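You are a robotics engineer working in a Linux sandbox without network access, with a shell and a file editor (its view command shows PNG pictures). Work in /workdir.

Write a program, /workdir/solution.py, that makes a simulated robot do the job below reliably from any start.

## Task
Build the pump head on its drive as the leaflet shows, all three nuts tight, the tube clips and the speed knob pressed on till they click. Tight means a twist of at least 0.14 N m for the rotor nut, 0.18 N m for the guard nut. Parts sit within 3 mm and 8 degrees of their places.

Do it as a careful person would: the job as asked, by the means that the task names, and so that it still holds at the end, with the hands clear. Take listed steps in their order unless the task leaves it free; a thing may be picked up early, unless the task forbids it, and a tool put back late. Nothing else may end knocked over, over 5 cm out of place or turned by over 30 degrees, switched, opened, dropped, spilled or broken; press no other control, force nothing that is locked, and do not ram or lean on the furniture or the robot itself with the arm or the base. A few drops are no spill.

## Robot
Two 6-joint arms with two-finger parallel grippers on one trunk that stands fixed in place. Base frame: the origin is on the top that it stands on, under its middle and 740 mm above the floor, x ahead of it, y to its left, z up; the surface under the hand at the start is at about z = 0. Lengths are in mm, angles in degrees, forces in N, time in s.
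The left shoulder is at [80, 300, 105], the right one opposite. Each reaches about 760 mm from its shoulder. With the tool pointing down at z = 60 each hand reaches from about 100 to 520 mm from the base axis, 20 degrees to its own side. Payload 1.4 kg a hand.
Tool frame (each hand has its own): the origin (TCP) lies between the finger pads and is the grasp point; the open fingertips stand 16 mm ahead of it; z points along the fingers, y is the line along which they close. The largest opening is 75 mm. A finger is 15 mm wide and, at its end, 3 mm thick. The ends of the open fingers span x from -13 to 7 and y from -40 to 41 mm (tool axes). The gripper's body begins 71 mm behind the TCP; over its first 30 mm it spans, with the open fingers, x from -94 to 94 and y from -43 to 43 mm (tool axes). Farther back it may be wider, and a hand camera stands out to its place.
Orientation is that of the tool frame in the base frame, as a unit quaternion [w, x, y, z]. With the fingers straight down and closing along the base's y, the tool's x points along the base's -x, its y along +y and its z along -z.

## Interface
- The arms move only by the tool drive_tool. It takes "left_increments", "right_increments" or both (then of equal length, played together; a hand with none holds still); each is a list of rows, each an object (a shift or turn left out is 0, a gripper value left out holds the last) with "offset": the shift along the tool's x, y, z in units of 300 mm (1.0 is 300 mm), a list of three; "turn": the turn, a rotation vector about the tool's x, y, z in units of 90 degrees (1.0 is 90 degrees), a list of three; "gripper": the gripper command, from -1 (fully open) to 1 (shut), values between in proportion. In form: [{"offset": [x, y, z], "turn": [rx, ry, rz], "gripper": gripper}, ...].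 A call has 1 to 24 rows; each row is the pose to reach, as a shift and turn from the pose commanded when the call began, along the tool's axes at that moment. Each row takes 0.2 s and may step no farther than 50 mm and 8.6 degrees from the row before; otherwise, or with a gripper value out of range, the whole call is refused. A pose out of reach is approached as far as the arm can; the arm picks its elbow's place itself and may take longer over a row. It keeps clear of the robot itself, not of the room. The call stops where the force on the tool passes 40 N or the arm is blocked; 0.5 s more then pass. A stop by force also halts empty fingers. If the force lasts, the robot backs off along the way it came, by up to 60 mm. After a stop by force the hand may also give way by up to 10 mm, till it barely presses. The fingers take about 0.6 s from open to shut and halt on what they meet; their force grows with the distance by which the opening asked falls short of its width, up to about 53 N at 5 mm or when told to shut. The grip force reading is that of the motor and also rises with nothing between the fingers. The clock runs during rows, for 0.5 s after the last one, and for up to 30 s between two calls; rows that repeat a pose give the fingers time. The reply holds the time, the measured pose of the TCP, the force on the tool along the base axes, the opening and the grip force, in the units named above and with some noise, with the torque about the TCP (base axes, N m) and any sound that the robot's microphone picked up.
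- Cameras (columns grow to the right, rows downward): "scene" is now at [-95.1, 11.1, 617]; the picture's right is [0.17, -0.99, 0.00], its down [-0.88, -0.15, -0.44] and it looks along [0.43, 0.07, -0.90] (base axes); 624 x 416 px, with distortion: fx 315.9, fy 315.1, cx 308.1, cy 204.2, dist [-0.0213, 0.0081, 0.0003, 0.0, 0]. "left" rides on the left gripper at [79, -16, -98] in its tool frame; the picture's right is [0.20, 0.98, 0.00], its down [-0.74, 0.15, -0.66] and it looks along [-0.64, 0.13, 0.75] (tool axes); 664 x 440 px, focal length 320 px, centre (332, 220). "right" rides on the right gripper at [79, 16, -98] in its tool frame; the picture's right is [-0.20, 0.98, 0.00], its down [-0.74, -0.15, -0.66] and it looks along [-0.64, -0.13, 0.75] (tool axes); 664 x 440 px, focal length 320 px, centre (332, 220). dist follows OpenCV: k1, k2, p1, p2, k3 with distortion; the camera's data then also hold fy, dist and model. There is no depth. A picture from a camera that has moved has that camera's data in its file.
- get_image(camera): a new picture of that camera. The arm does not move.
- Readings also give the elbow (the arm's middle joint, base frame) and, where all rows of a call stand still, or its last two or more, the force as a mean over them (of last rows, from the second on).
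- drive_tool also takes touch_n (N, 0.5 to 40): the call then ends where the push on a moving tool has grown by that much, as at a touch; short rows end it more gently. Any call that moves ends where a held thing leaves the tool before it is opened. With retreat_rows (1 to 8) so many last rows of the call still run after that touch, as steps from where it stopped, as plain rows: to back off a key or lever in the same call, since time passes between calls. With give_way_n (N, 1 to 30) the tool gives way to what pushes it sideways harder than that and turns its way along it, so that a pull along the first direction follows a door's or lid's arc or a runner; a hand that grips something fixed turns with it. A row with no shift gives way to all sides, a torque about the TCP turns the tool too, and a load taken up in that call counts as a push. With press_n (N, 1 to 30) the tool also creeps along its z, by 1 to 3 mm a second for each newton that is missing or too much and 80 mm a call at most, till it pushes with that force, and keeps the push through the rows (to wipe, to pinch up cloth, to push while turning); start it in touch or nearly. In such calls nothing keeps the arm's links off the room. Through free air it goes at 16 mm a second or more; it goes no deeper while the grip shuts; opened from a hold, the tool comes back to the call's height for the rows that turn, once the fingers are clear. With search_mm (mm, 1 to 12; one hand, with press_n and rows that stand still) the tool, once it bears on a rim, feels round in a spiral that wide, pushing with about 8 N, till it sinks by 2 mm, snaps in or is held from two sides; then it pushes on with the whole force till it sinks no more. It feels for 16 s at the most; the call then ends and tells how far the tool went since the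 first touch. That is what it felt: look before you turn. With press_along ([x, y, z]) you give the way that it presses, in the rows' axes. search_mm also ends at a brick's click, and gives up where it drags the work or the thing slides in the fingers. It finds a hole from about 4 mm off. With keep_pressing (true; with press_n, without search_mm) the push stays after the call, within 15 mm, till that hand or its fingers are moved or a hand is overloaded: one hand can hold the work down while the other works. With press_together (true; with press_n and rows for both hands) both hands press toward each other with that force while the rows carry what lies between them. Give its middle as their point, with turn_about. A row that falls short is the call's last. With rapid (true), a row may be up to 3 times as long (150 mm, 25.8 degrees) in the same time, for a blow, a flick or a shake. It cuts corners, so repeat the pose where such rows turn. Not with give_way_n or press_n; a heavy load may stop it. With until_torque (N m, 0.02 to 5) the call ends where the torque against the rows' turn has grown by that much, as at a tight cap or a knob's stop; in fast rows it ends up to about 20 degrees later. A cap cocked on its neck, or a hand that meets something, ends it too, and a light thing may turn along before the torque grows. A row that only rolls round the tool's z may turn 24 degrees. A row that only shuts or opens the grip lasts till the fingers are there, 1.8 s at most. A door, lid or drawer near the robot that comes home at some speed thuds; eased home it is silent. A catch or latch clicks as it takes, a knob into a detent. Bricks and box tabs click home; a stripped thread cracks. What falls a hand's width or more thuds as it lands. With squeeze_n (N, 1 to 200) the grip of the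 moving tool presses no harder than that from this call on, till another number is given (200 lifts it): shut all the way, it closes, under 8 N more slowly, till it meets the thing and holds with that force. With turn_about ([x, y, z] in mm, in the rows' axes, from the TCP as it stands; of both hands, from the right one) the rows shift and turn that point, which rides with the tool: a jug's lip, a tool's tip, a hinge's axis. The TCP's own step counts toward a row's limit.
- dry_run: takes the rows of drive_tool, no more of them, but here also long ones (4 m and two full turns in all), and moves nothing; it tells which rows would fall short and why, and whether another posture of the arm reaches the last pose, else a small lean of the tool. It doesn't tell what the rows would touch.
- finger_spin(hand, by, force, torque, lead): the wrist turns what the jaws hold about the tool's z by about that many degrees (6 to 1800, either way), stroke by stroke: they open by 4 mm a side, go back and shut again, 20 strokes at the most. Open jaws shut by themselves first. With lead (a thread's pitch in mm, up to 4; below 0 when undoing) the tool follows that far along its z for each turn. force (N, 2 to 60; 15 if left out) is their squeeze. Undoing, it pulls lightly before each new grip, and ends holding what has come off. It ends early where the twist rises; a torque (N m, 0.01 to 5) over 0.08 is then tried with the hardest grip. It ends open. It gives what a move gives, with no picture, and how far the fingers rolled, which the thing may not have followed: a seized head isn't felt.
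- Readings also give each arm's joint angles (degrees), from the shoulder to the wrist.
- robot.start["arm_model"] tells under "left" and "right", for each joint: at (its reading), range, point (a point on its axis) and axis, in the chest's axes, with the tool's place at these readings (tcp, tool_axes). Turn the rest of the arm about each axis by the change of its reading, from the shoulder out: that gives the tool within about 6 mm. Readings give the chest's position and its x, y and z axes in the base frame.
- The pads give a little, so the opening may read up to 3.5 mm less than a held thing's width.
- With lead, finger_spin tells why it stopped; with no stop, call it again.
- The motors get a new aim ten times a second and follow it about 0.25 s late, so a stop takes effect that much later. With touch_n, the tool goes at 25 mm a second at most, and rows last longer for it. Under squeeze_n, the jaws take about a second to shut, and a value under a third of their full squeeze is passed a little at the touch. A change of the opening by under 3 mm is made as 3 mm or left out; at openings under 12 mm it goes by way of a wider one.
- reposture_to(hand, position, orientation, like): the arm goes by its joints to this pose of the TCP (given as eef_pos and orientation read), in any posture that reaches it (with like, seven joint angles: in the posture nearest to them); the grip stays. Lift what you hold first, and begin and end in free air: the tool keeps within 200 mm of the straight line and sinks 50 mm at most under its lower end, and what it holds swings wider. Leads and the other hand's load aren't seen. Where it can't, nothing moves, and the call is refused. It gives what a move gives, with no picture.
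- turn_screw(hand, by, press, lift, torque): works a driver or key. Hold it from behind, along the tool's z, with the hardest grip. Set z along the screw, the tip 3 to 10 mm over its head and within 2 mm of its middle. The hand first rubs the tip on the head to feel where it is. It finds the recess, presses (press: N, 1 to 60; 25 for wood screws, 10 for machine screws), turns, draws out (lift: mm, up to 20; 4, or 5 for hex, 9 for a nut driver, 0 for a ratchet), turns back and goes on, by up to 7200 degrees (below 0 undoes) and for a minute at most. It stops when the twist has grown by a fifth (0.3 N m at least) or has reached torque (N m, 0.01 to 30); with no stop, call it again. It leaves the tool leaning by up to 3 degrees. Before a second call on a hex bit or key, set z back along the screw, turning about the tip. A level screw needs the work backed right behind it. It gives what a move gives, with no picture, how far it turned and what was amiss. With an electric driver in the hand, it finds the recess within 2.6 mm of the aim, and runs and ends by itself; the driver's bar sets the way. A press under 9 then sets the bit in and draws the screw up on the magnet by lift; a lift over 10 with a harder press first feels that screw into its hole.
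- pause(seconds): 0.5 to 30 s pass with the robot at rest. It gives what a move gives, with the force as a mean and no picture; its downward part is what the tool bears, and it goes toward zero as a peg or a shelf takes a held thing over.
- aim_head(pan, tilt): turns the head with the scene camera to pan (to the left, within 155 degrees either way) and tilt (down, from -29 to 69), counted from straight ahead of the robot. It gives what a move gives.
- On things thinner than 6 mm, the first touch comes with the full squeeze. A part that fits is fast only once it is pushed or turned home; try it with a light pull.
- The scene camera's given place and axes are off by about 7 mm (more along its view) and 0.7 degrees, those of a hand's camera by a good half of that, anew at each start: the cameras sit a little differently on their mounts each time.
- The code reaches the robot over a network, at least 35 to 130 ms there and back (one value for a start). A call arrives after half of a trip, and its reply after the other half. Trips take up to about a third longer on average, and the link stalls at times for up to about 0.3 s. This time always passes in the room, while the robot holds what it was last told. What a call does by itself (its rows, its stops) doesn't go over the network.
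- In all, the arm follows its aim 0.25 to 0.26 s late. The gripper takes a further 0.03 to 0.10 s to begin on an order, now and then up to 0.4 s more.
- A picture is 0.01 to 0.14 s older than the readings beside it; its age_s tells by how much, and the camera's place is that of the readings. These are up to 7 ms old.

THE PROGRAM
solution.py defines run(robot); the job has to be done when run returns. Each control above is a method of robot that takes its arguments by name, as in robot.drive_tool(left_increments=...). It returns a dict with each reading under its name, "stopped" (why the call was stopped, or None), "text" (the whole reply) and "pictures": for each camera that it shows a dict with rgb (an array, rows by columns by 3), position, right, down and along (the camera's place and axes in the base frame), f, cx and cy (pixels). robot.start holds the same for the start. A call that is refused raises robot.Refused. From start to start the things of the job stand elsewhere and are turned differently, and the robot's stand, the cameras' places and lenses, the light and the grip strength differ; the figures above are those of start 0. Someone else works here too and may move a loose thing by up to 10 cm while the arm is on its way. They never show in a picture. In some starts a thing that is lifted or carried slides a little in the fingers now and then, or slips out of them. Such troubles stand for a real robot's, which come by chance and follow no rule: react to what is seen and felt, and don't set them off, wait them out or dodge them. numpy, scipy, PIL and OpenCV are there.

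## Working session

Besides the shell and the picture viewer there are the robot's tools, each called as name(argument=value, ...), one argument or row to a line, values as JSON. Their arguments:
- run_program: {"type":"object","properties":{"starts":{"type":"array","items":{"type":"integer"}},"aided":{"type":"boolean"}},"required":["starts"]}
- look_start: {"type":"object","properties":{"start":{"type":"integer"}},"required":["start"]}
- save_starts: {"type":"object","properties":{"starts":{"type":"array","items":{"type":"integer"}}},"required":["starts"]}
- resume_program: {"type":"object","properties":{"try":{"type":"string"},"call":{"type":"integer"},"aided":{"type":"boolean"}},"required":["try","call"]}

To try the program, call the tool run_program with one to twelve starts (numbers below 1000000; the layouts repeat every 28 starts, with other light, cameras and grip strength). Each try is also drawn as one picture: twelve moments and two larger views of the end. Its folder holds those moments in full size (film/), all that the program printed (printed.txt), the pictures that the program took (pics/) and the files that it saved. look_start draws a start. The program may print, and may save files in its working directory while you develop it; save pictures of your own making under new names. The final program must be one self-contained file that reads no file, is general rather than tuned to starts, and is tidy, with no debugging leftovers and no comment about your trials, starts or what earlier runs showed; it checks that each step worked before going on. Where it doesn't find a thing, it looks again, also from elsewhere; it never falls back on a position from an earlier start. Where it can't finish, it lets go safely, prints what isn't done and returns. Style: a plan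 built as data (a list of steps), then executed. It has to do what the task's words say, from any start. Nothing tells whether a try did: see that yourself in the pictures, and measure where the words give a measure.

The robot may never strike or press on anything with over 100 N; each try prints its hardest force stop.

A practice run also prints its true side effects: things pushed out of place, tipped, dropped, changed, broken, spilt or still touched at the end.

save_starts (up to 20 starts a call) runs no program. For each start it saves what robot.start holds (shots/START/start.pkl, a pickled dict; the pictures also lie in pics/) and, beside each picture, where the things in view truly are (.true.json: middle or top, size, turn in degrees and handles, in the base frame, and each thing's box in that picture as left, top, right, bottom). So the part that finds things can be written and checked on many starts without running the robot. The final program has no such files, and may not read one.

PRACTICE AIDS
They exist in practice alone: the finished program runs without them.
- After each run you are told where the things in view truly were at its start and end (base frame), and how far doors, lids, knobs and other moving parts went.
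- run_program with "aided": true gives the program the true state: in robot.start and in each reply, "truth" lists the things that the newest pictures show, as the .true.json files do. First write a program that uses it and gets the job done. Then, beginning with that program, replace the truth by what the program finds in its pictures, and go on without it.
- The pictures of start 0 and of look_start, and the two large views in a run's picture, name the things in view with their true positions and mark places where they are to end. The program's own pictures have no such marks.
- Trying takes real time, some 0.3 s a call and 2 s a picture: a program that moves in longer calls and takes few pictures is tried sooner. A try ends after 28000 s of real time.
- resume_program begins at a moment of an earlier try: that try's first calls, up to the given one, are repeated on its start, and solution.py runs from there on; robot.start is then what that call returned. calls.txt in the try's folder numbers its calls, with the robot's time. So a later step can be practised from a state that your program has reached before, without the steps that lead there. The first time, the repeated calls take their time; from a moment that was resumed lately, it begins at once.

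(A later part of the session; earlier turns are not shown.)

```bash
cd /workdir && ls && wc -l src/* && cat build.sh
```

```text
build.sh
clean_021.py
dev
pics
runs
shots
solution.py
src
src_016
src_019
src_020
start0
   190 src/a_geometry.py
   135 src/b_shape.py
   243 src/c_models.py
   172 src/d_vision.py
   169 src/da_survey.py
   184 src/e_filter.py
   257 src/f_arm.py
   121 src/g_space.py
   478 src/h_bench.py
   174 src/j_carry.py
   518 src/k_skills.py
    72 src/m_plan.py
  2713 total
#!/bin/bash
# build.sh [tail.py]: with a tail, a development build; without, the clean one
cd /workdir
if [ -n "$1" ]; then cat src/*.py dev/hooks.py dev/base.py $1 > solution.py
else cat src/*.py | grep -v '^ *\(note\|checkpoint\)(.*)$' > solution.py; python dev/lint.py; fi
python -c "import ast;ast.parse(open('solution.py').read())" && wc -l solution.py
```

```bash
cd /workdir && cat src/h_bench.py
```

```text
# ---------------------------------------------------------------- the bench as the program knows it

Shot = namedtuple("Shot", "picture camera arm")
Reading = namedtuple("Reading", "merit thing match guess pose")
GOOD_MATCH, FAINT_MATCH = 0.42, 0.24
LEAD_WORTH = 0.13
CLEAR_OUTLINE, FAINT_OUTLINE = 0.6, 0.33
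SLACK_LOOSE, SLACK_HELD = (3, 3, 0.5, 1, 1, 5), (3, 0.3, 3, 1, 8, 1)
SLACK_FIXTURE, SLACK_MOUNTED = (2, 2, 0.1, 0.05, 0.05, 0.8), (1, 1, 0.1, 0.1, 0.1, 5)
SLACK_SLIPPED, SLACK_TWISTED = (6, 0.5, 6, 1, 15, 1), (6, 1.5, 6, 4, 15, 4)
View = namedtuple("View", "farther slant cost")
VIEWS = (View(1, 0.2, 0), View(1.45, 0.2, 3), View(1, 0.48, 3), View(1.45, 0.48, 5), View(1.9, 0.2, 6), View(1.9, 0.48, 8))
FIXTURES = ("drive", "leaflet", "board", "rack")
TOPS = {"drive": (112, 70, DECK), "board": (68, 92, BOARD_TOP), "guard": (78, 28, GUARD_HEIGHT)}
BEHIND_LEAFLET = Shape().block(290, 0, 200, 2400, 0, 900).block(0, 780, 1400, 400, 0, 90)
BEYOND_RACK = Shape().block(270, 0, 420, 400, 0, 100).block(280, -260, 420, 200, 0, 30)


def parked(arm):
    return np.array([50.0 * SIDE[arm.hand], -45, 32, -27, 0, 0])


class Bench:
    """The arms and the things, and the looks that keep their estimates true."""

    def __init__(self, robot, parts):
        self.link, self.filter = Link(robot), Filter()
        self.arms = [Arm(self.link, self.filter, hand) for hand in SIDE]
        self.head_mount = self.filter.add([6, 6, 10, 0.6, 0.6, 0.6])
        self.things = [Thing(self.filter, name, KINDS[kind]) for name, kind in [*zip(FIXTURES, FIXTURES), *parts]]
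        self.drive, self.leaflet, self.board, self.rack = self.things[:4]
        self.refuted, self.stand = [], None

    def named(self, name):
        return next(thing for thing in self.things if thing.name == name)

    def placed(self, but=()):
        return [thing for thing in self.things if thing.known and thing not in but]

    def other(self, arm):
        return self.arms[1 - self.arms.index(arm)]

    def bodies(self, but=()):
        """Shapes and poses of all that stands on the bench, with the wall and the neighbours' apparatus."""
        bodies = [(thing.shape, thing.pose) for thing in self.placed(but)]
        if self.leaflet.known:
            bodies.append((BEHIND_LEAFLET, self.leaflet.pose))
            if self.rack.known:
                bodies.append((BEYOND_RACK, frame(self.leaflet.pose[:3, :3], self.rack.pose[:3, 3]) @ rot_z(-90)))
        return bodies + ([(GUARD_STAND, self.stand)] if self.stand is not None else [])

    def space(self, arm, but=(), alone=False):
        """What an arm has to keep clear of; alone, the other arm counts as parked."""
        other = self.other(arm)
        balls = np.concatenate(other.balls(parked(other) if alone else other.joints, OPEN))
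        return Space(arm, self.bodies([arm.held, *but]), balls[balls[:, 3] > 7])

    # ---- pictures

    def shoot(self, arm=None):
        """A picture of an arm's camera or of the head's."""
        if arm:
            return Shot(arm.picture(), arm.camera, arm)
        picture = self.link.picture("scene")
        return Shot(picture, lambda: Estimate.exact(picture.given_pose) @ self.filter.twist(self.head_mount), None)

    def blockers(self, shot, shape, pose, but=()):
        """The solids that may hide a shape from a camera, in the camera's frame."""
        eye, solids = shot.camera().pose, [np.zeros((0, FACES, 4))]
        target = apply(inv(eye) @ pose, shape.centre)
        bodies = [(gripper_shape(round(arm.opening, 1)), arm.pose) for arm in self.arms]
        bodies += [(thing.shape, thing.pose) for thing in self.placed(but) if thing.seen_close or not thing.small]
        for body, place in bodies:
            centre = apply(inv(eye) @ place, body.centre)
            nearest = unit(target) * np.clip(centre @ unit(target), 0, norm(target))
            if norm(centre - nearest) < body.radius + shape.radius:
                solids.append(moved_solids(body.solids, inv(eye) @ place))
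        return np.concatenate(solids)

    def top_view(self, shot):
        bodies = [(ROBOT, np.eye(4))] + ([(gripper_shape(round(shot.arm.opening, 1)), shot.arm.pose)] if shot.arm else [])
        balls = [group for arm in self.arms for group in arm.balls(arm.joints, arm.opening)[arm is shot.arm:]]
        return TopView(shot.picture, shot.camera().pose, hulls_of(bodies), np.concatenate(balls), hulls_of(self.bodies()))

    def see_fingers(self, shot):
        arm = shot.arm
        shape, expected = gripper_shape(round(arm.opening, 1)), arm.lens().inverse()
        floor = match_floor(expected.pose, (0, 0, 0), shape.radius)
        found = shot.picture.match(shape, [(expected.pose, self.filter.spread(expected) + floor)], [])
        if found and found[0][0].quality > 0.6:
            self.filter.take_match(lambda: arm.lens().inverse(), found[0][0], 6 * floor)

    def take_match(self, shot, thing, match):
        doubt = 1 if shot.arm and thing not in self.things[1:4] else 16
        self.filter.take_match(lambda: shot.camera().inverse() @ thing.locate(), match,
                               doubt * match_floor(match.pose, thing.shape.centre, thing.shape.radius))

    def slacks(self, thing):
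        """By how much a thing may have moved unseen, the likelier first."""
        if thing.parent in self.arms:
            return SLACK_HELD, SLACK_SLIPPED if thing.small else SLACK_TWISTED
        return (SLACK_MOUNTED if thing.parent else SLACK_FIXTURE if thing.name in FIXTURES else SLACK_LOOSE,)

    def nearest_match(self, shot, thing, slack=None, widening=1):
        """The best match near where a thing is expected, or None if too little of it is in sight."""
        shape, expected = thing.shape, shot.camera().inverse() @ thing.locate()
        blockers = self.blockers(shot, shape, thing.pose, [thing])
        outline = shot.picture.outline(shape, expected.pose, blockers)
        if outline.weights.sum() < 22 or outline.share < 0.15:
            return None
        cov = widening * (self.filter.spread(expected) + match_floor(expected.pose, shape.centre, shape.radius))
        if slack:
            cov = cov + spread_in(thing.within_parent().pose, shape.centre, slack)
        found = shot.picture.match(shape, [(expected.pose, cov)], blockers, 2 * widening)
        return found[0][0] if found else None

    def see(self, shot, thing, slacks=None):
        """Matches a thing near where it is expected. True if it is there, False if not, None if out of sight."""
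        best, moved = self.nearest_match(shot, thing), None
        if not best:
            return None
        for slack, widening in [(slack, 1) for slack in slacks or self.slacks(thing)] + [(None, 4)] * (thing is self.drive):
            match = self.nearest_match(shot, thing, slack, widening)
            if match and match.quality > best.quality + 0.06:
                best, moved = match, slack
            if best.quality > 0.62:
                break
        if best.quality < GOOD_MATCH + (0.1 if thing is self.drive and shot.arm else 0.05 * bool(moved)):
            excused = best.share < 0.3 or not moved and thing.name not in FIXTURES
            return None if best.quality > FAINT_MATCH and excused else False
        if moved:
            thing.loosen(moved)
        self.take_match(shot, thing, best)
        return True

    def see_twice(self, shots, thing):
        """Matches a held thing in both hands' pictures, so that a slip counts only if the two agree on it."""
        before, outcomes = self.filter.copy(), []
        for slack, order in [(None, shots), *itertools.product(self.slacks(thing), (shots, shots[::-1]))]:
            self.filter.restore(before)
            if slack:
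                thing.loosen(slack)
            qualities = []
            for shot in order:
                match = self.nearest_match(shot, thing)
                qualities.append(match.quality if match else FAINT_MATCH)
                if qualities[-1] > GOOD_MATCH:
                    self.take_match(shot, thing, match)
            outcomes.append((np.mean(qualities) - 0.04 * bool(slack), self.filter.copy()))
        note("   twice", thing.name, np.array([outcome[0] for outcome in outcomes]))
        quality, state = max(outcomes, key=lambda outcome: outcome[0])
        self.filter.restore(state)
        return bool(quality > FAINT_MATCH)

    def see_fixtures(self, shot, but=()):
        for thing in self.placed([*but, *self.things[len(FIXTURES):]]):
            self.see(shot, thing)

    def see_all(self, shots, things):
        """Matches the things in this order. One is missing if a picture should show it and none does."""
        seen = {}
        for thing in dict.fromkeys(things):
            verdicts = [self.see(shot, thing) for shot in shots if thing.known]
            seen[thing] = any(verdicts) or (False if False in verdicts else None)
        if seen.get(self.drive) is False:
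            raise DriveMoved("the drive has moved")
        return seen

    def look(self, arm, things):
        return self.see_all([self.shoot(arm)], things)

    def best_guess(self, shot, thing, guesses, keep, but=()):
        """The best match out of guessed poses with their sigmas, and the guess that led to it."""
        camera, leads = shot.camera(), {}
        for pose, sigmas in guesses:
            expected = camera.inverse() @ Estimate.exact(pose)
            leads[id(expected.pose)] = (expected.pose, self.filter.spread(expected) + spread_in(pose, thing.shape.centre, sigmas),
                                        pose, sigmas)
        blockers = self.blockers(shot, thing.shape, guesses[0][0], [thing, *self.riders(thing), *but])
        found = shot.picture.match(thing.shape, [lead[:2] for lead in leads.values()], blockers, keep)
        return (found[0][0], leads[id(found[0][1])][2:]) if found else (None, None)

    def adopt(self, shot, thing, match, guess):
        thing.put(*guess)
        self.take_match(shot, thing, match)
        thing.hand_to(None)
        if thing.name == "guard" and thing.pose[2, 3] > GUARD_REST / 2:
            self.stand = thing.pose

    def riders(self, thing):
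        return [other for other in self.things if thing in (other.parent, getattr(other.parent, "parent", None))]

    def footings(self, thing, point, eye, rise):
        """The places at which a thing may stand if its centre, so high over its foot, lies on a line of sight."""
        def under(height):
            return eye + (point - eye) * (height + rise - eye[2]) / (point - eye)[2] - rise * UP

        def outside(support, place):
            return (np.abs(apply(inv(support.pose), place)[:2]) - TOPS[support.name][:2]).max()

        if thing.name == "guard":
            return [under(GUARD_REST), under(0)]
        supports = [support for support in self.placed() if support.name in TOPS]
        tops = [(support, under(support.pose[2, 3] + TOPS[support.name][2])) for support in supports]
        places = [place for support, place in tops if outside(support, place) < 10]
        covered = any(outside(support, under(0)) < -10 for support in supports if support.name in FIXTURES)
        return places if places and covered else [under(0), *places]

    def guesses(self, thing, point, eye, reach):
        """Poses with sigmas in which a thing might rest on the line of sight from an eye to a point."""
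        step, guesses = float(np.clip(900 / thing.shape.radius, 10, 30)), []
        for rest in thing.kind.rests:
            stand = resting(thing.shape, rest.turn)
            tilting = 8 if rest.cost is None and rest.period == 360 else 1.5
            sigmas = (reach, reach, 0.3 * tilting, tilting, tilting, 0.4 * step if rest.period else 0.01)
            for place in self.footings(thing, point, eye, apply(stand, thing.shape.centre)[2]):
                guesses += [(shift(*place) @ rot_z(yaw) @ stand, sigmas) for yaw in np.arange(0, max(rest.period, 1), step)]
        return guesses

    def lookalikes(self, thing):
        return [other for other in self.things
                if other is thing or other.small and thing.small and other.kind.colour == thing.kind.colour]

    def readings_of(self, shot, thing, reach):
        """What may lie near a thing's place: a match for each loose kind of like colour, the likeliest first."""
        loose = sorted((other for other in self.lookalikes(thing) if not other.parent),
                       key=lambda other: (other is thing, not other.seen_close))
        readings = []
        for other in {id(other.kind): other for other in loose}.values():
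            guesses = self.guesses(other, thing.centre, thing.seen_from, reach)
            guesses += [(thing.pose, (reach / 2, reach / 2, 2, 3, 3, 5))] * (other is thing and thing.seen_close)
            match, guess = self.best_guess(shot, other, guesses, 10, [thing])
            if match:
                pose = shot.camera().pose @ match.pose
                readings.append(Reading(shot.picture.merit(other.shape, match) + 0.05 * (pose[2, 2] > 0.9), other, match, guess, pose))
        return sorted(readings, key=lambda reading: -reading.merit)

    def verdict(self, shot, thing, readings):
        """Whether the likeliest reading is to be believed; None if another look has to tell."""
        _, found, match, _, pose = readings[0]
        if match.quality < GOOD_MATCH + 0.05:
            return False
        if match.share < 0.5 or shot.picture.hole_agreement(found.shape, match.pose) < (found.name == "knob"):
            return None
        if match.weakest < FAINT_OUTLINE:
            return False
        if not thing.small:
            return True
        if not self.top_view(shot).shows_colour(found.kind, match.pose):
            return False
        eye, centre = shot.camera().pose[:3, 3], apply(pose, found.shape.centre)
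        others = [other for other in self.lookalikes(thing) if other.known and other is not thing]
        if any(other.parent and beside_ray(other.centre, eye, centre) < 9 for other in others):
            return None
        if found is not thing and found.seen_close:
            if any(other.seen_close and norm(other.centre - centre) < 20 for other in others):
                return False
            for other in others:
                other.seen_close = bool(other.parent)
        rivalled = any(readings[0].merit - rival.merit < 0.05 for rival in readings[1:])
        return found.sighted_again(eye, pose) or match.weakest > CLEAR_OUTLINE and not rivalled or None

    def identify(self, shot, thing, reach):
        """Finds from close by how a thing rests near where it is thought to be. None if that is still unclear.

        Where another thing of its colour turns out to lie there, the two change places.
        """
        readings = self.readings_of(shot, thing, reach)
        verdict = self.verdict(shot, thing, readings) if readings else None
        if not verdict:
            return verdict
        _, found, match, guess, _ = readings[0]
        if found is not thing:
            thing.forget()
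            if found.known:
                self.suspect(thing, found.centre, found.seen_from)
        self.adopt(shot, found, match, guess)
        found.seen_close, found.seen_from = True, shot.camera().pose[:3, 3]
        for other in self.placed([found]):
            if found.small and other.small and not other.parent and norm(other.centre - found.centre) < 14:
                other.forget()
        return found is thing or None

    # ---- searching

    @staticmethod
    def suspect(thing, point, eye):
        thing.put(shift(*(point - thing.shape.centre)), (6, 6, 5, 1, 1, 1))
        thing.seen_from = eye

    def refute(self, thing):
        if not thing.seen_close:
            self.refuted.append((thing.kind.colour, thing.small, thing.centre))
        thing.forget()

    def refutations(self, thing, point):
        return sum((thing.kind.colour, thing.small) == (colour, small) and norm((point - spot)[:2]) < 25
                   for colour, small, spot in self.refuted)

    def leads(self, view, thing):
        """Groups of guesses, each for one place where a large thing might stand."""
        kind, flat = thing.kind, (0.02, 0.02, 0.02) if thing.name in FIXTURES else (0.5, 1, 1)
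        if thing.name == "rotor":
            return [[(shift(*point) @ rot_z(yaw), (7, 7, *flat, 6)) for yaw in np.arange(0, 90, 15)] for point in view.blots(kind, 10)]
        turns = rot_z([0, 180] if thing is self.drive else [0])
        return [[(pose @ turn, (6, 6, *flat, 250 / kind.shape.radius)) for turn in turns]
                for pose in view.sweep(kind, GUARD_REST if thing.name == "guard" else 0, 10 if thing is self.rack else 5)]

    def may_stand(self, thing, pose):
        """The leaflet faces the robot, the rack stands well to its right, and nothing is where it was looked for in vain."""
        if thing is self.leaflet and inv(pose)[0, 3] > -250:
            return False
        if thing is self.rack and not (self.leaflet.known and (inv(self.leaflet.pose) @ pose)[1, 3] < -250):
            return False
        return not self.refutations(thing, apply(pose, thing.shape.centre))

    def find_large(self, shot, view, thing):
        kind, options = thing.kind, []
        for guesses in self.leads(view, thing):
            match, guess = self.best_guess(shot, thing, guesses, 3)
            if match and match.share > 0.4 and self.may_stand(thing, guess[0]):
                colour = view.colour_share(kind, view.eye @ match.pose)
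                options.append((match.quality * min(0.3 + 2 * colour, 1), match, guess))
        if options and max(option[0] for option in options) > (0.52 if thing is self.rack else 0.36):
            self.adopt(shot, thing, *max(options, key=lambda option: option[0])[1:])
            thing.seen_from = view.eye[:3, 3]

    def find_small(self, shot, view, things, level, ground, region):
        """Places things of one colour at the likeliest spots on a level. Each vain hunt makes fainter leads count."""
        kind, eye, leads = things[0].kind, view.eye[:3, 3], []
        least = LEAD_WORTH / (1 + max(thing.vain_hunts for thing in things))
        for score, point in view.spots(kind.colour, len(things) + 6, level + 15, ground, region):
            match = self.best_guess(shot, things[0], self.guesses(things[0], point, eye, 4), 3)[0] if score > least / 2 else None
            if match:
                centre = apply(view.eye @ match.pose, kind.shape.centre)
                if beside_ray(centre, eye, point) > 9:
                    centre = point + (point - eye) * 6 / (eye - point)[2]
                outlined = np.exp(6 * (max(match.weakest, 0.3 * (kind.colour in VIVID)) - 0.45)) * match.share ** 2
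                leads.append((score * outlined * 0.25 ** self.refutations(things[0], centre), centre))
        for worth, point in sorted(leads, key=lambda lead: -lead[0]):
            taken = any(norm(other.centre - point) < 17 for other in self.placed() if other.small)
            thing = next((thing for thing in things if not thing.known), None)
            if thing and worth > least and not taken:
                self.suspect(thing, point, eye)

    def search(self, shot):
        """Places the things whose places aren't known, as far as a picture shows them. Gives the cells that it shows."""
        view = self.top_view(shot)
        for name in (*FIXTURES, "guard", "track", "plate", "rotor"):
            if self.named(name).anchor is None:
                view.cover(hulls_of(self.bodies()))
                self.find_large(shot, view, self.named(name))
        guard, levels = self.named("guard"), [(0, "bench", True)]
        if self.drive.known:
            levels.append((DECK, "cream", np.all(np.abs(apply(inv(self.drive.pose), GRID)[..., :2]) < TOPS["drive"][:2], axis=-1)))
        for level, ground, region in levels:
            for colour in ("white", *VIVID, "black"):
                missing = [thing for thing in self.things if thing.small and thing.anchor is None and thing.kind.colour == colour]
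                if missing:
                    bodies = self.bodies([self.board] + [guard] * (colour != "brass" and not guard.parent))
                    view.cover([hull for hull in hulls_of(bodies) if hull[:, 2].max() > level + 2], level + 15)
                    self.find_small(shot, view, missing, level, ground, region)
        view.cover(hulls_of(self.bodies([self.board])))
        return cv2.erode(np.uint8(view.in_sight(12)), np.ones((5, 5))).astype(bool)

    def survey(self):
        """Searches the bench with the head's camera, afresh for all that no hand's camera has seen or that has gone."""
        for arm in self.arms:
            self.travel(arm, parked(arm))
        shot = self.shoot()
        for thing in self.placed():
            if not thing.parent and (self.see(shot, thing) is False if thing.name in FIXTURES else not thing.seen_close):
                thing.forget()
        return self.search(shot)

    def first_chances(self, thing, seen):
        """How likely each cell in the arms' reach is to hold a thing that the head's camera has not found."""
        cells = GRID[::3, ::3] + 12 * UP
        room = self.space(self.arms[0], [self.board]).clearance(np.concatenate([cells, 0 * cells[..., :1]], axis=-1)[:, :, None])
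        reach = np.min([norm(cells - arm_base(hand), axis=-1) for hand in SIDE], axis=0)
        free = ((room > 8) & (reach < 680) & (cells[..., 0] > 40)).repeat(3, 0).repeat(3, 1)[:len(GRID), :GRID.shape[1]]
        from_middle = norm(GRID - (self.drive.centre if self.drive.known else (300, 0, 0)), axis=-1)
        chances = free * np.where(seen, 0.08, 1) * np.exp(-from_middle / 150)
        if thing.lost_at is not None:
            chances += np.where(free, 0.6, 0.1) * np.exp(-(norm((GRID - thing.lost_at)[..., :2], axis=-1) / 110) ** 2)
        return chances

    def hunt(self, thing):
        """Finds a thing, if need be by looking with the hands' cameras at one likely place after another."""
        seen = self.survey()
        if thing.chances is None and not thing.known:
            thing.chances = self.first_chances(thing, seen)
        for _ in range(12):
            if thing.known:
                return
            cell = peaks(disc_mean(thing.chances, 45) * np.sqrt(thing.chances), 0, 1)[0]
            away = norm(GRID - GRID[cell], axis=-1)
            points = GRID[(thing.chances > 0.3 * thing.chances[cell]) & (away < 90)]
            try:
                seen = (away < 25) | self.search(self.shoot(self.go_to_view(points[::len(points) // 30 + 1] + 12 * UP, 240, [])))
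            except Setback:
                seen = away < 70
            if not thing.known:
                thing.chances[seen] *= 0.03
        if not thing.known:
            self.refuted.clear()
            thing.vain_hunts += 1
            raise Setback(f"the {thing.name} is nowhere to be seen")

    # ---- going places

    def travel(self, arm, joints, opening=None):
        """Brings an arm to joint angles on a free way, after parking the other one unless that holds something."""
        other = self.other(arm)
        if not other.held and np.abs(other.joints - parked(other)).max() > 10 and np.abs(joints - parked(arm)).max() > 10:
            self.travel(other, parked(other))
        if opening is not None and opening < arm.opening - 5:
            arm.grip(opening)
        if np.abs(joints - arm.aim).max() < 0.5 and opening is None:
            return
        load = body_balls(arm.held) if arm.held else None
        for _ in range(4):
            way = self.space(arm).route(joints, max(arm.opening, opening or 0), load)
            if arm.admits(arm.rows_through(way)):
                return arm.move(way, opening)
        raise Setback("the robot's own body is in the arm's way")

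    def viewpoints(self, arm, points, distance, view, earlier, but):
        """Joint angles from which an arm's camera sees points well and not as before, with their costs."""
        middle, other = points.mean(axis=0), self.other(arm)
        bearings, tilts = np.meshgrid(np.arange(0, 360, 15), (-15, 0, 15, 30, 45, 60))
        cameras = pointing(bearings.ravel(), tilts.ravel()) @ arm.lens().pose
        sights = cameras[:, :3, :3] @ unit(np.array([0, -view.slant, 1]))
        cameras[:, :3, 3] = middle - sights * distance * view.farther
        joints = arm.solve(cameras @ inv(arm.lens().pose))
        room = self.space(arm, alone=not other.held).room(joints, OPEN, body_balls(arm.held) if arm.held else None)
        costs = (view.cost + np.abs(angle_between(sights, -UP) - 35) / 12 + np.abs(joints - arm.joints).max(axis=1) / 60
                 + np.maximum(20 - joint_room(joints), 0) / 8 + np.maximum(25 - room, 0) / 6)
        for sight in earlier:
            costs += 8 * np.exp(-angle_between(sights, sight) / 20)
        bodies = [(thing.shape, thing.pose) for thing in self.placed(but)] + [(ROBOT, np.eye(4))]
        if other.held:
            costs += 14 * (sights @ unit(middle - other.camera().pose[:3, 3])) ** 2
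            bodies.append((gripper_shape(round(other.opening, 1)), other.pose))
        solids = np.concatenate([moved_solids(shape.solids, pose) for shape, pose in bodies])

        def unseen(camera):
            _, down, depth = apply(inv(camera), points).T
            return np.mean(hidden(camera[:3, 3], points, solids) | (np.abs(down) > 0.66 * depth))

        return [(costs[i] + 20 * unseen(cameras[i]), arm, joints[i], sights[i])
                for i in np.flatnonzero((room > 10) & (joint_room(joints) > 4))]

    def go_to_view(self, points, distance, earlier, arms=None, but=()):
        """Brings a camera to a new view of points, and notes its line of sight among the earlier ones."""
        options, untried = [], list(VIEWS)
        for _ in range(6):
            while untried and not (options and options[0][0] < untried[0].cost + 3):
                view = untried.pop(0)
                options += [option for arm in arms or self.arms for option in self.viewpoints(arm, points, distance, view, earlier, but)]
                options.sort(key=lambda option: option[0])
            if not options:
                break
            _, arm, joints, sight = options.pop(0)
            try:
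                self.travel(arm, joints, None if arm.held else OPEN)
            except Setback:
                options = [option for option in options if option[1] is not arm or np.abs(option[2] - joints).max() > 15]
                continue
            earlier.append(sight)
            return arm
        raise Setback("no good view is in reach")

    def view(self, thing, distance, earlier, arms=None):
        """A picture of a thing from a new side."""
        return self.shoot(self.go_to_view(thing.outposts, distance, earlier, arms, [thing]))
```

```bash
cd /workdir && cat src/g_space.py src/j_carry.py src/m_plan.py
```

```text
# ---------------------------------------------------------------- keeping clear

FAR = 40.0
TRAVEL_MARGIN = 12.0


def robot_shape():
    shape = Shape().column(0, 0, 57, 0, 14).column(0, 0, 48, 0, 35).column(0, 0, 36, 0, 150)
    for hand in SIDE:
        shape.column(*arm_base(hand)[:2], 58, 0, 140).block(*arm_base(hand)[:2], 76, 204, 0, 3)
    return shape


ROBOT = robot_shape()
HEAD = Shape().column(0, 0, 50, 150, 560).block(-50, 0, 170, 170, 530, 700)


def ball_gaps(first, second):
    """The least gap between two sets of balls, for each of the first's leading indices."""
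    distances = norm(first[..., :, None, :3] - second[..., None, :, :3], axis=-1)
    return (distances - first[..., :, None, 3] - second[..., None, :, 3]).min(axis=(-1, -2))


def body_balls(thing):
    """Small balls on a held thing's corners, in the tool's frame."""
    corners = thing.shape.corners
    corners = corners[np.unique((corners / 5).round(), axis=0, return_index=True)[1]]
    return np.c_[apply(thing.within_parent().pose, corners), np.full(len(corners), 1.5)]


class Space:
    """The bench with the solids on it and the other arm, as one arm has to keep clear of them."""

    def __init__(self, arm, bodies, other_balls):
        self.arm, self.other_balls = arm, other_balls
        self.bodies = []
        for shape, pose in bodies + [(ROBOT, np.eye(4)), (HEAD, np.eye(4))]:
            hulls = [apply(pose, hull) for hull in shape.hulls]
            low, high = np.array([hull.min(axis=0) for hull in hulls]), np.array([hull.max(axis=0) for hull in hulls])
            self.bodies.append((moved_solids(shape.solids, pose).astype(np.float32), low, high))

    def clearance(self, balls, far=FAR):
        """The least gap between any of the balls and the bench or a solid, for each leading index."""
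        flat = balls.reshape(-1, 4).astype(np.float32)
        gaps = np.minimum(flat[:, 2] - flat[:, 3], far)
        tops, bottoms = (flat[:, :3] + flat[:, 3:] + far).T.copy(), (flat[:, :3] - flat[:, 3:] - far).T.copy()
        for solids, low, high in self.bodies:
            near = np.flatnonzero(np.all((tops > low.min(axis=0)[:, None]) & (bottoms < high.max(axis=0)[:, None]), axis=0))
            for planes, solid_low, solid_high in zip(solids, low, high) if len(near) else ():
                some = near[np.all((tops[:, near] > solid_low[:, None]) & (bottoms[:, near] < solid_high[:, None]), axis=0)]
                beyond = np.maximum(flat[some, :3] @ planes[:, :3].T + planes[:, 3], -5).max(axis=1, initial=-5)
                boxed = norm(np.maximum(np.maximum(solid_low - flat[some, :3], flat[some, :3] - solid_high), 0), axis=1)
                gaps[some] = np.minimum(gaps[some], np.where(beyond > 0, np.maximum(beyond, boxed), beyond) - flat[some, 3])
        return gaps.reshape(balls.shape[:-1]).min(axis=-1)

    def room(self, joints, opening, load=None, far=FAR):
        """The clearance of the arm at each set of joint angles; below zero where it can't be."""
        room = np.full(joints.shape[:-1], -50.0)
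        fit = joint_room(joints) > 1.5
        for barred in self.arm.barred:
            fit &= np.abs(joints - barred).max(axis=-1) >= min(0.7 * np.abs(self.arm.aim - barred).max(), 6)
        if fit.any():
            hand, upper, forearm, wrist = self.arm.balls(joints[fit], opening, load)
            fingers, palm, camera, _ = np.split(hand, np.cumsum([2 * len(FINGER_BALLS), len(PALM_BALLS), 1]), axis=1)
            coarse = np.concatenate([fingers[:, ::3], palm, wrist], axis=1)
            limits = [self.clearance(np.concatenate([hand, wrist, forearm, upper[:, 3:]], axis=1), far),
                      ball_gaps(coarse, upper) - 18, ball_gaps(camera, upper) - 5,
                      ball_gaps(np.concatenate([coarse, camera, forearm], axis=1), self.other_balls) - 25]
            room[fit] = np.min(limits, axis=0)
        return room

    def route(self, goal, opening, load=None):
        """Joint angles to pass through from the present aim to the goal."""
        start, rng = self.arm.aim, np.random.default_rng(1)
        ends = np.array([start, goal])
        end_poses = self.arm.frames(ends)[6]
        end_room = self.room(ends, opening, load)
        if end_room[1] < -3:
            raise Setback("there is no room for the arm where it is to go")

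        def free(path):
            away = norm(self.arm.frames(path)[6][:, None, :3, 3] - end_poses[:, :3, 3], axis=-1)
            wanted = np.minimum((end_room - 1.5 + 0.25 * away).min(axis=1), TRAVEL_MARGIN)
            return self.room(path, opening, load, TRAVEL_MARGIN + 1) >= wanted

        lifted = [self.arm.solve(raised(end_poses, height)) for height in (30, 70, 120)]
        drawn_in = [ends + (0, -back, bend, -10, 0, 0) for back, bend in ((12, 0), (25, 10), (40, 25), (25, -15))]
        nodes = np.concatenate(lifted + drawn_in)
        for count in (0, 40, 200):
            middles = start + (goal - start) * rng.random((count, 1)) + (0, -15, 0, -15, 0, 0)
            nodes = np.concatenate([nodes, middles + rng.normal(size=(count, 6)) * (20, 15, 20, 20, 15, 30)])
            nodes = nodes[joint_room(nodes) > 2]
            nodes = nodes[free(nodes)] if len(nodes) else nodes
            way = self._shortest(np.concatenate([ends, nodes]), free)
            if way is not None:
                return way
        raise Setback("no free way was found for the arm")

    @staticmethod
    def _shortest(nodes, free):
        """The shortest free way from the first node to the second, checking only the edges that it would use."""
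        sweeps = norm((nodes[:, None] - nodes) * (7, 7, 6, 4, 3, 2.5), axis=-1)
        costs, checked = sweeps + 60, set()
        while len(checked) < 120:
            lengths, before = dijkstra(costs, indices=0, return_predecessors=True)
            if not np.isfinite(lengths[1]):
                return None
            way = [1]
            while way[0]:
                way.insert(0, before[way[0]])
            for edge in zip(way, way[1:]):
                if edge not in checked:
                    checked.add(edge)
                    if not free(np.linspace(*nodes[list(edge)], int(sweeps[edge] / 12) + 2)).all():
                        costs[edge] = np.inf
                        break
            else:
                return nodes[way[1:]]
        return None


# ---------------------------------------------------------------- choosing grasps

Site = namedtuple("Site", "pose heights gaps tipping cost")
Hold = namedtuple("Hold", "cost turn gap lean")
Leg = namedtuple("Leg", "arm grasp take put site skew", defaults=[0])
LIFT = (0, 5, 20, 45)
LEG_COST = 25.0
GAPS = (7, 3, 1.5)
FIRM_WIDTH = 6.0
LOWEST = np.array([(87, 0, -108, 19), (-84, 0, -46, 11), (4, 0, 12, 1.5), (-4, 0, 12, 1.5)])


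def posture_costs(arm, poses, heights):
    """Costs of tool poses that are left straight upward, from the joints' room and the bench top alone."""
    above = (apply(poses, LOWEST[:, :3])[..., 2] - LOWEST[:, 3]).min(axis=-1)
    clear, room = (above > 0.8) & (poses[..., 2, 2] < -0.3), np.zeros(above.shape)
    room[clear] = joint_room(arm.solve(raised(poses[clear], np.array([[0], [heights[-1]]])), 0)).min(axis=0)
    tilt = np.degrees(np.arctan2(-poses[..., 2, 0], -poses[..., 2, 2]))
    costs = (np.maximum(16 - room, 0) ** 2 / 25 + np.maximum(8 - room, 0) ** 2 + ((tilt - 10) / 16) ** 2
             + (np.degrees(poses[..., 2, 1]) / 8) ** 2)
    return np.where(room > 2, costs, np.inf)


def crowding_costs(space, poses, heights, opening):
    room = space.room(space.arm.solve(raised(poses[None], np.array(heights, float)[:, None])), opening, far=10)
    costs = 12 * np.exp((0.8 - room[1:].min(axis=0)) / 2) + 3 * np.exp((0.8 - room[0]) / 1.5) + 40 * np.maximum(0.5 - room.min(axis=0), 0)
    return np.where(room.min(axis=0) > -1.5, costs, np.inf)


def best_hold(space, site, turns, grasp_pose, width):
    """The best of a thing's like turns for a grasp at a site, and how far the fingers can open there."""
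    poses = site.pose @ turns @ grasp_pose
    costs = posture_costs(space.arm, poses, site.heights)
    some = np.argsort(costs)[:np.isfinite(costs).sum()]
    best = Hold(np.inf, None, 0, 0)
    for extra, gap_ in enumerate(site.gaps):
        some = some[costs[some] + 4 * extra < best.cost]
        if len(some):
            total = costs[some] + 4 * extra + crowding_costs(space, poses[some], site.heights, min(width + 2 * gap_, OPEN))
            if total.min() < best.cost:
                best = Hold(total.min(), turns[some[total.argmin()]], gap_, 0)
    return best


class CarryPlanner:
    """Finds the grasps that bring a thing from one site to another, by way of resting sites if need be.

    The last site is the seat, for which a grasp on a mere pin isn't firm enough.
    """

    def __init__(self, bench, thing, sites):
        self.kind, self.sites = thing.kind, sites
        self.spaces = [bench.space(arm, [thing], alone=True) for arm in bench.arms]
        grasps_ = self.kind.grasps
        self.own_costs = np.array([grasp.cost for grasp in grasps_], float)
        poses = np.array([grasp.pose for grasp in grasps_])
        self.costs = np.array([[posture_costs(arm, site.pose @ self.kind.turns[:, None] @ poses, site.heights).min(axis=0)
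                                for arm in bench.arms] for site in sites])
        self.costs[-1][:, [grasp.width < FIRM_WIDTH for grasp in grasps_]] = np.inf
        self.extra = np.zeros(self.costs.shape)
        for arm, shunned in thing.shunned:
            distances, angles = gap(shunned, sites[0].pose @ self.kind.turns[:, None] @ poses)
            self.extra[0, bench.arms.index(arm)] += 12 * np.exp(-(distances / 6 + angles / 15).min(axis=0))
        self.costs += self.extra
        self.holds = {}
        index = {(tuple(apply(grasp.pose, (0, 10, 0)).round(2) - grasp.pose[:3, 3].round(2)), tuple(grasp.point),
                  round(norm(grasp.pose[:3, 3] - grasp.point)), grasp.tilt): i for i, grasp in enumerate(grasps_)}
        self.leaned = {lean: np.array([index.get(key[:3] + (wrap(key[3] + lean),), i) for key, i in index.items()])
                       for lean in (0, -10, 10, -20, 20, -30, 30)}

    def _put_costs(self):
        """For each site, arm and grasp the cost of letting go there, and the lean with which the thing is let go."""
        leans = np.array(list(self.leaned))
        tipping = np.array([site.tipping for site in self.sites])[:, None, None]
        costs = np.array([np.where(abs(lean) <= tipping, self.costs[:, :, others] + abs(lean) / 5, np.inf)
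                          for lean, others in self.leaned.items()])
        return costs.min(axis=0) + self.own_costs, leans[costs.argmin(axis=0)]

    def _check(self, key):
        site, arm, index = key
        grasp = self.kind.grasps[index]
        self.holds[key] = best_hold(self.spaces[arm], self.sites[site], self.kind.turns, grasp.pose, grasp.width)
        self.costs[key] = self.holds[key].cost + self.extra[key]

    def first_leg(self):
        """The first leg of the cheapest way and that way's cost; clearances are checked only where it leads."""
        while True:
            put, leans = self._put_costs()
            count = len(self.sites)
            legs = (self.costs.reshape(count, 1, -1) + put.reshape(1, count, -1))
            weights = legs.min(axis=2) + LEG_COST + np.array([site.cost for site in self.sites])
            lengths, before = dijkstra(weights, indices=0, return_predecessors=True)
            if not np.isfinite(lengths[-1]):
                return None, np.inf
            way = [count - 1]
            while way[0]:
                way.insert(0, before[way[0]])
            keys = []
            for source, target in zip(way, way[1:]):
                arm, index = np.unravel_index(legs[source, target].argmin(), put.shape[1:])
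                lean = leans[target, arm, index]
                keys.append(((source, arm, index), (target, arm, self.leaned[lean][index]), lean))
            unchecked = [key for take, put_, _ in keys for key in (take, put_) if key not in self.holds]
            if not unchecked:
                take, put_, lean = keys[0]
                return Leg(self.spaces[take[1]].arm, take[2], self.holds[take], self.holds[put_]._replace(lean=lean),
                           self.sites[put_[0]]), lengths[-1]
            for key in unchecked:
                self._check(key)


def resting_sites(bench, thing):
    """Free places among the things where a thing may be put down to be grasped afresh, in each way that it can rest."""
    def cells(points):
        return cv2.convexHull(np.int32((points - GRID[0, 0])[:, 1::-1] / CELL))

    standing = hulls_of([(other.shape, other.pose) for other in bench.placed() if other.name != "rack"] + [(ROBOT, np.eye(4))])
    floor = cv2.fillConvexPoly(np.zeros(GRID.shape[:2], np.uint8), cells(np.concatenate(standing)), 1)
    floor = cv2.dilate(floor, np.ones((21, 21)))
    for hull in hulls_of(bench.bodies([thing]) + [(ROBOT, np.eye(4))]):
        if hull[:, 2].min() < 100:
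            cv2.fillConvexPoly(floor, cells(hull), 0)
    room = np.where(GRID[..., 0] > 110, CELL * cv2.distanceTransform(floor, cv2.DIST_L2, 5) - thing.shape.radius, 0)
    left, right = (norm(GRID - arm_base(hand) * (1, 1, 0), axis=-1) for hand in SIDE)
    cramped = np.maximum(200 - np.minimum(np.minimum(left, right), norm(GRID, axis=-1) + 30), 0)
    sites = []
    for reaches in (left, right, np.maximum(left, right) - 90, np.maximum(left, right) - 90):
        costs = np.where(room > 12, np.abs(reaches - 270) / 15 + np.maximum(70 - room, 0) / 6 + cramped / 3, np.inf)
        if np.isfinite(costs.min()):
            spot = GRID[np.unravel_index(costs.argmin(), costs.shape)]
            room = np.where(norm(GRID - spot, axis=-1) < 60, 0, room)
            sites += [Site(shift(*spot) @ rot_z(yaw) @ resting(thing.shape, rest.turn), LIFT, GAPS, rest.tipping, rest.cost)
                      for rest in thing.kind.rests if rest.cost is not None for yaw in np.arange(0, max(rest.period, 1), 30)]
    return sites


def present_hold(space, site):
    """The best way to bring the held thing to a site, as it now sits in the fingers."""
    arm = space.arm
    return best_hold(space, site, arm.held.kind.turns, inv(arm.held.within_parent().pose), arm.grasp.width)


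def unloading(bench, arm):
    """A leg that brings the held thing to the best resting site, for a grasp that has not come out as planned."""
    space = bench.space(arm, alone=True)
    legs = [Leg(arm, None, None, present_hold(space, site), site) for site in resting_sites(bench, arm.held)]
    legs = [leg for leg in legs if np.isfinite(leg.put.cost)]
    if not legs:
        raise Setback(f"there is no place to put the {arm.held.name} down")
    return min(legs, key=lambda leg: leg.put.cost + leg.site.cost)


def skewed(thing, skew):
    """A thing's pose after a turn on the spot."""
    return shift(*thing.centre) @ rot_z(skew) @ shift(*-thing.centre) @ thing.pose


def next_leg(bench, thing, end):
    """The first leg of the best way to a site. As a last resort the fingers come askew and turn the thing as they shut."""
    def plan(skew, rests):
        start = Site(skewed(thing, skew), LIFT, (5 + abs(skew) / 5,) if skew else GAPS, 0, 0)
        leg, cost = CarryPlanner(bench, thing, [start, *rests, end]).first_leg()
        return cost + 1.5 * abs(skew), leg and leg._replace(skew=skew)

    best = plan(0, [])
    if best[0] > 2 * LEG_COST + 8:
        rests = resting_sites(bench, thing)
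        for skew in (0, 20, -20, 40, -40):
            if not skew or best[0] > 5 * LEG_COST + abs(skew):
                best = min(best, plan(skew, rests), key=lambda option: option[0])
    note("cost", np.round(best[0]))
    return best[1]


# ---------------------------------------------------------------- the plan

Step = namedtuple("Step", "part kind parent pose entry rest finish")
PLAN = [
    Step("rotor", "rotor", "drive", shift(*SHAFT, DECK), 47, 0, None),
    *[Step(f"roller {number}", "roller", "rotor", shift(i * PIN_SPAN, j * PIN_SPAN, ROLLER_SEAT), 26, 0, None)
      for number, (i, j) in enumerate(QUARTERS, 1)],
    Step("plate", "plate", "rotor", shift(0, 0, 27), 20, 0, None),
    Step("rotor nut", "brass nut", "drive", shift(*SHAFT, 90), 12, 6, screw_down),
    Step("track", "track", "drive", shift(*SHAFT, DECK), 58, 0, None),
    Step("blue clip", "blue clip", "drive", shift(SHAFT[0] - SOCKET_SPAN, SOCKET_Y, 56.3), 9, 2, press_home),
    Step("red clip", "red clip", "drive", shift(SHAFT[0] + SOCKET_SPAN, SOCKET_Y, 56.3), 9, 2, press_home),
    Step("guard", "guard", "drive", shift(*SHAFT, 92), 21, 0, None),
    Step("guard nut 1", "black nut", "drive", shift(SHAFT[0] - POST_SPAN, SHAFT[1], 100), 13, 6, screw_down),
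    Step("guard nut 2", "black nut", "drive", shift(SHAFT[0] + POST_SPAN, SHAFT[1], 100), 13, 6, screw_down),
    Step("knob", "knob", "drive", shift(*STUB, DECK), 13, 2, press_home),
]
PARTS = [(step.part, step.kind) for step in PLAN]
ATTEMPTS = 12


def do_step(bench, step):
    thing, seat = bench.named(step.part), Seat(bench.named(step.parent), step.pose, step.entry)
    if thing.parent is not seat.parent:
        bench.link.sounds.clear()
        lay_on(bench, thing, seat, step.rest)
    if step.finish:
        step.finish(bench, thing, seat)


def persist(bench, step):
    """Does a step. After a setback it frees the hands and, if need be, gets its bearings afresh."""
    lost = not bench.drive.known
    for arm in bench.arms:
        arm.barred.clear()
    for attempt in range(ATTEMPTS):
        try:
            if attempt:
                free_hands(bench)
            if lost:
                get_bearings(bench)
                lost = False
            do_step(bench, step)
            return True
        except Exception as setback:
            print(f"{step.part}: {setback}")
            note("SETBACK", setback, "" if isinstance(setback, Setback) else traceback.format_exc())
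            lost = lost or isinstance(setback, DriveMoved) or attempt % 5 == 2
    return False


def withdraw(bench):
    """Lets go of everything and parks the arms."""
    for _ in range(3):
        try:
            free_hands(bench)
            for arm in bench.arms:
                bench.travel(arm, parked(arm), OPEN)
            return
        except Exception as setback:
            print(f"withdrawing: {setback}")


def run(robot):
    bench, left = Bench(robot, PARTS), list(PLAN)
    while left and persist(bench, left[0]):
        print(f"{left.pop(0).part}: done")
        checkpoint(str(len(left)))
    withdraw(bench)
    print("Not done: " + ", ".join(step.part for step in left) if left else "The pump head is built.")
```

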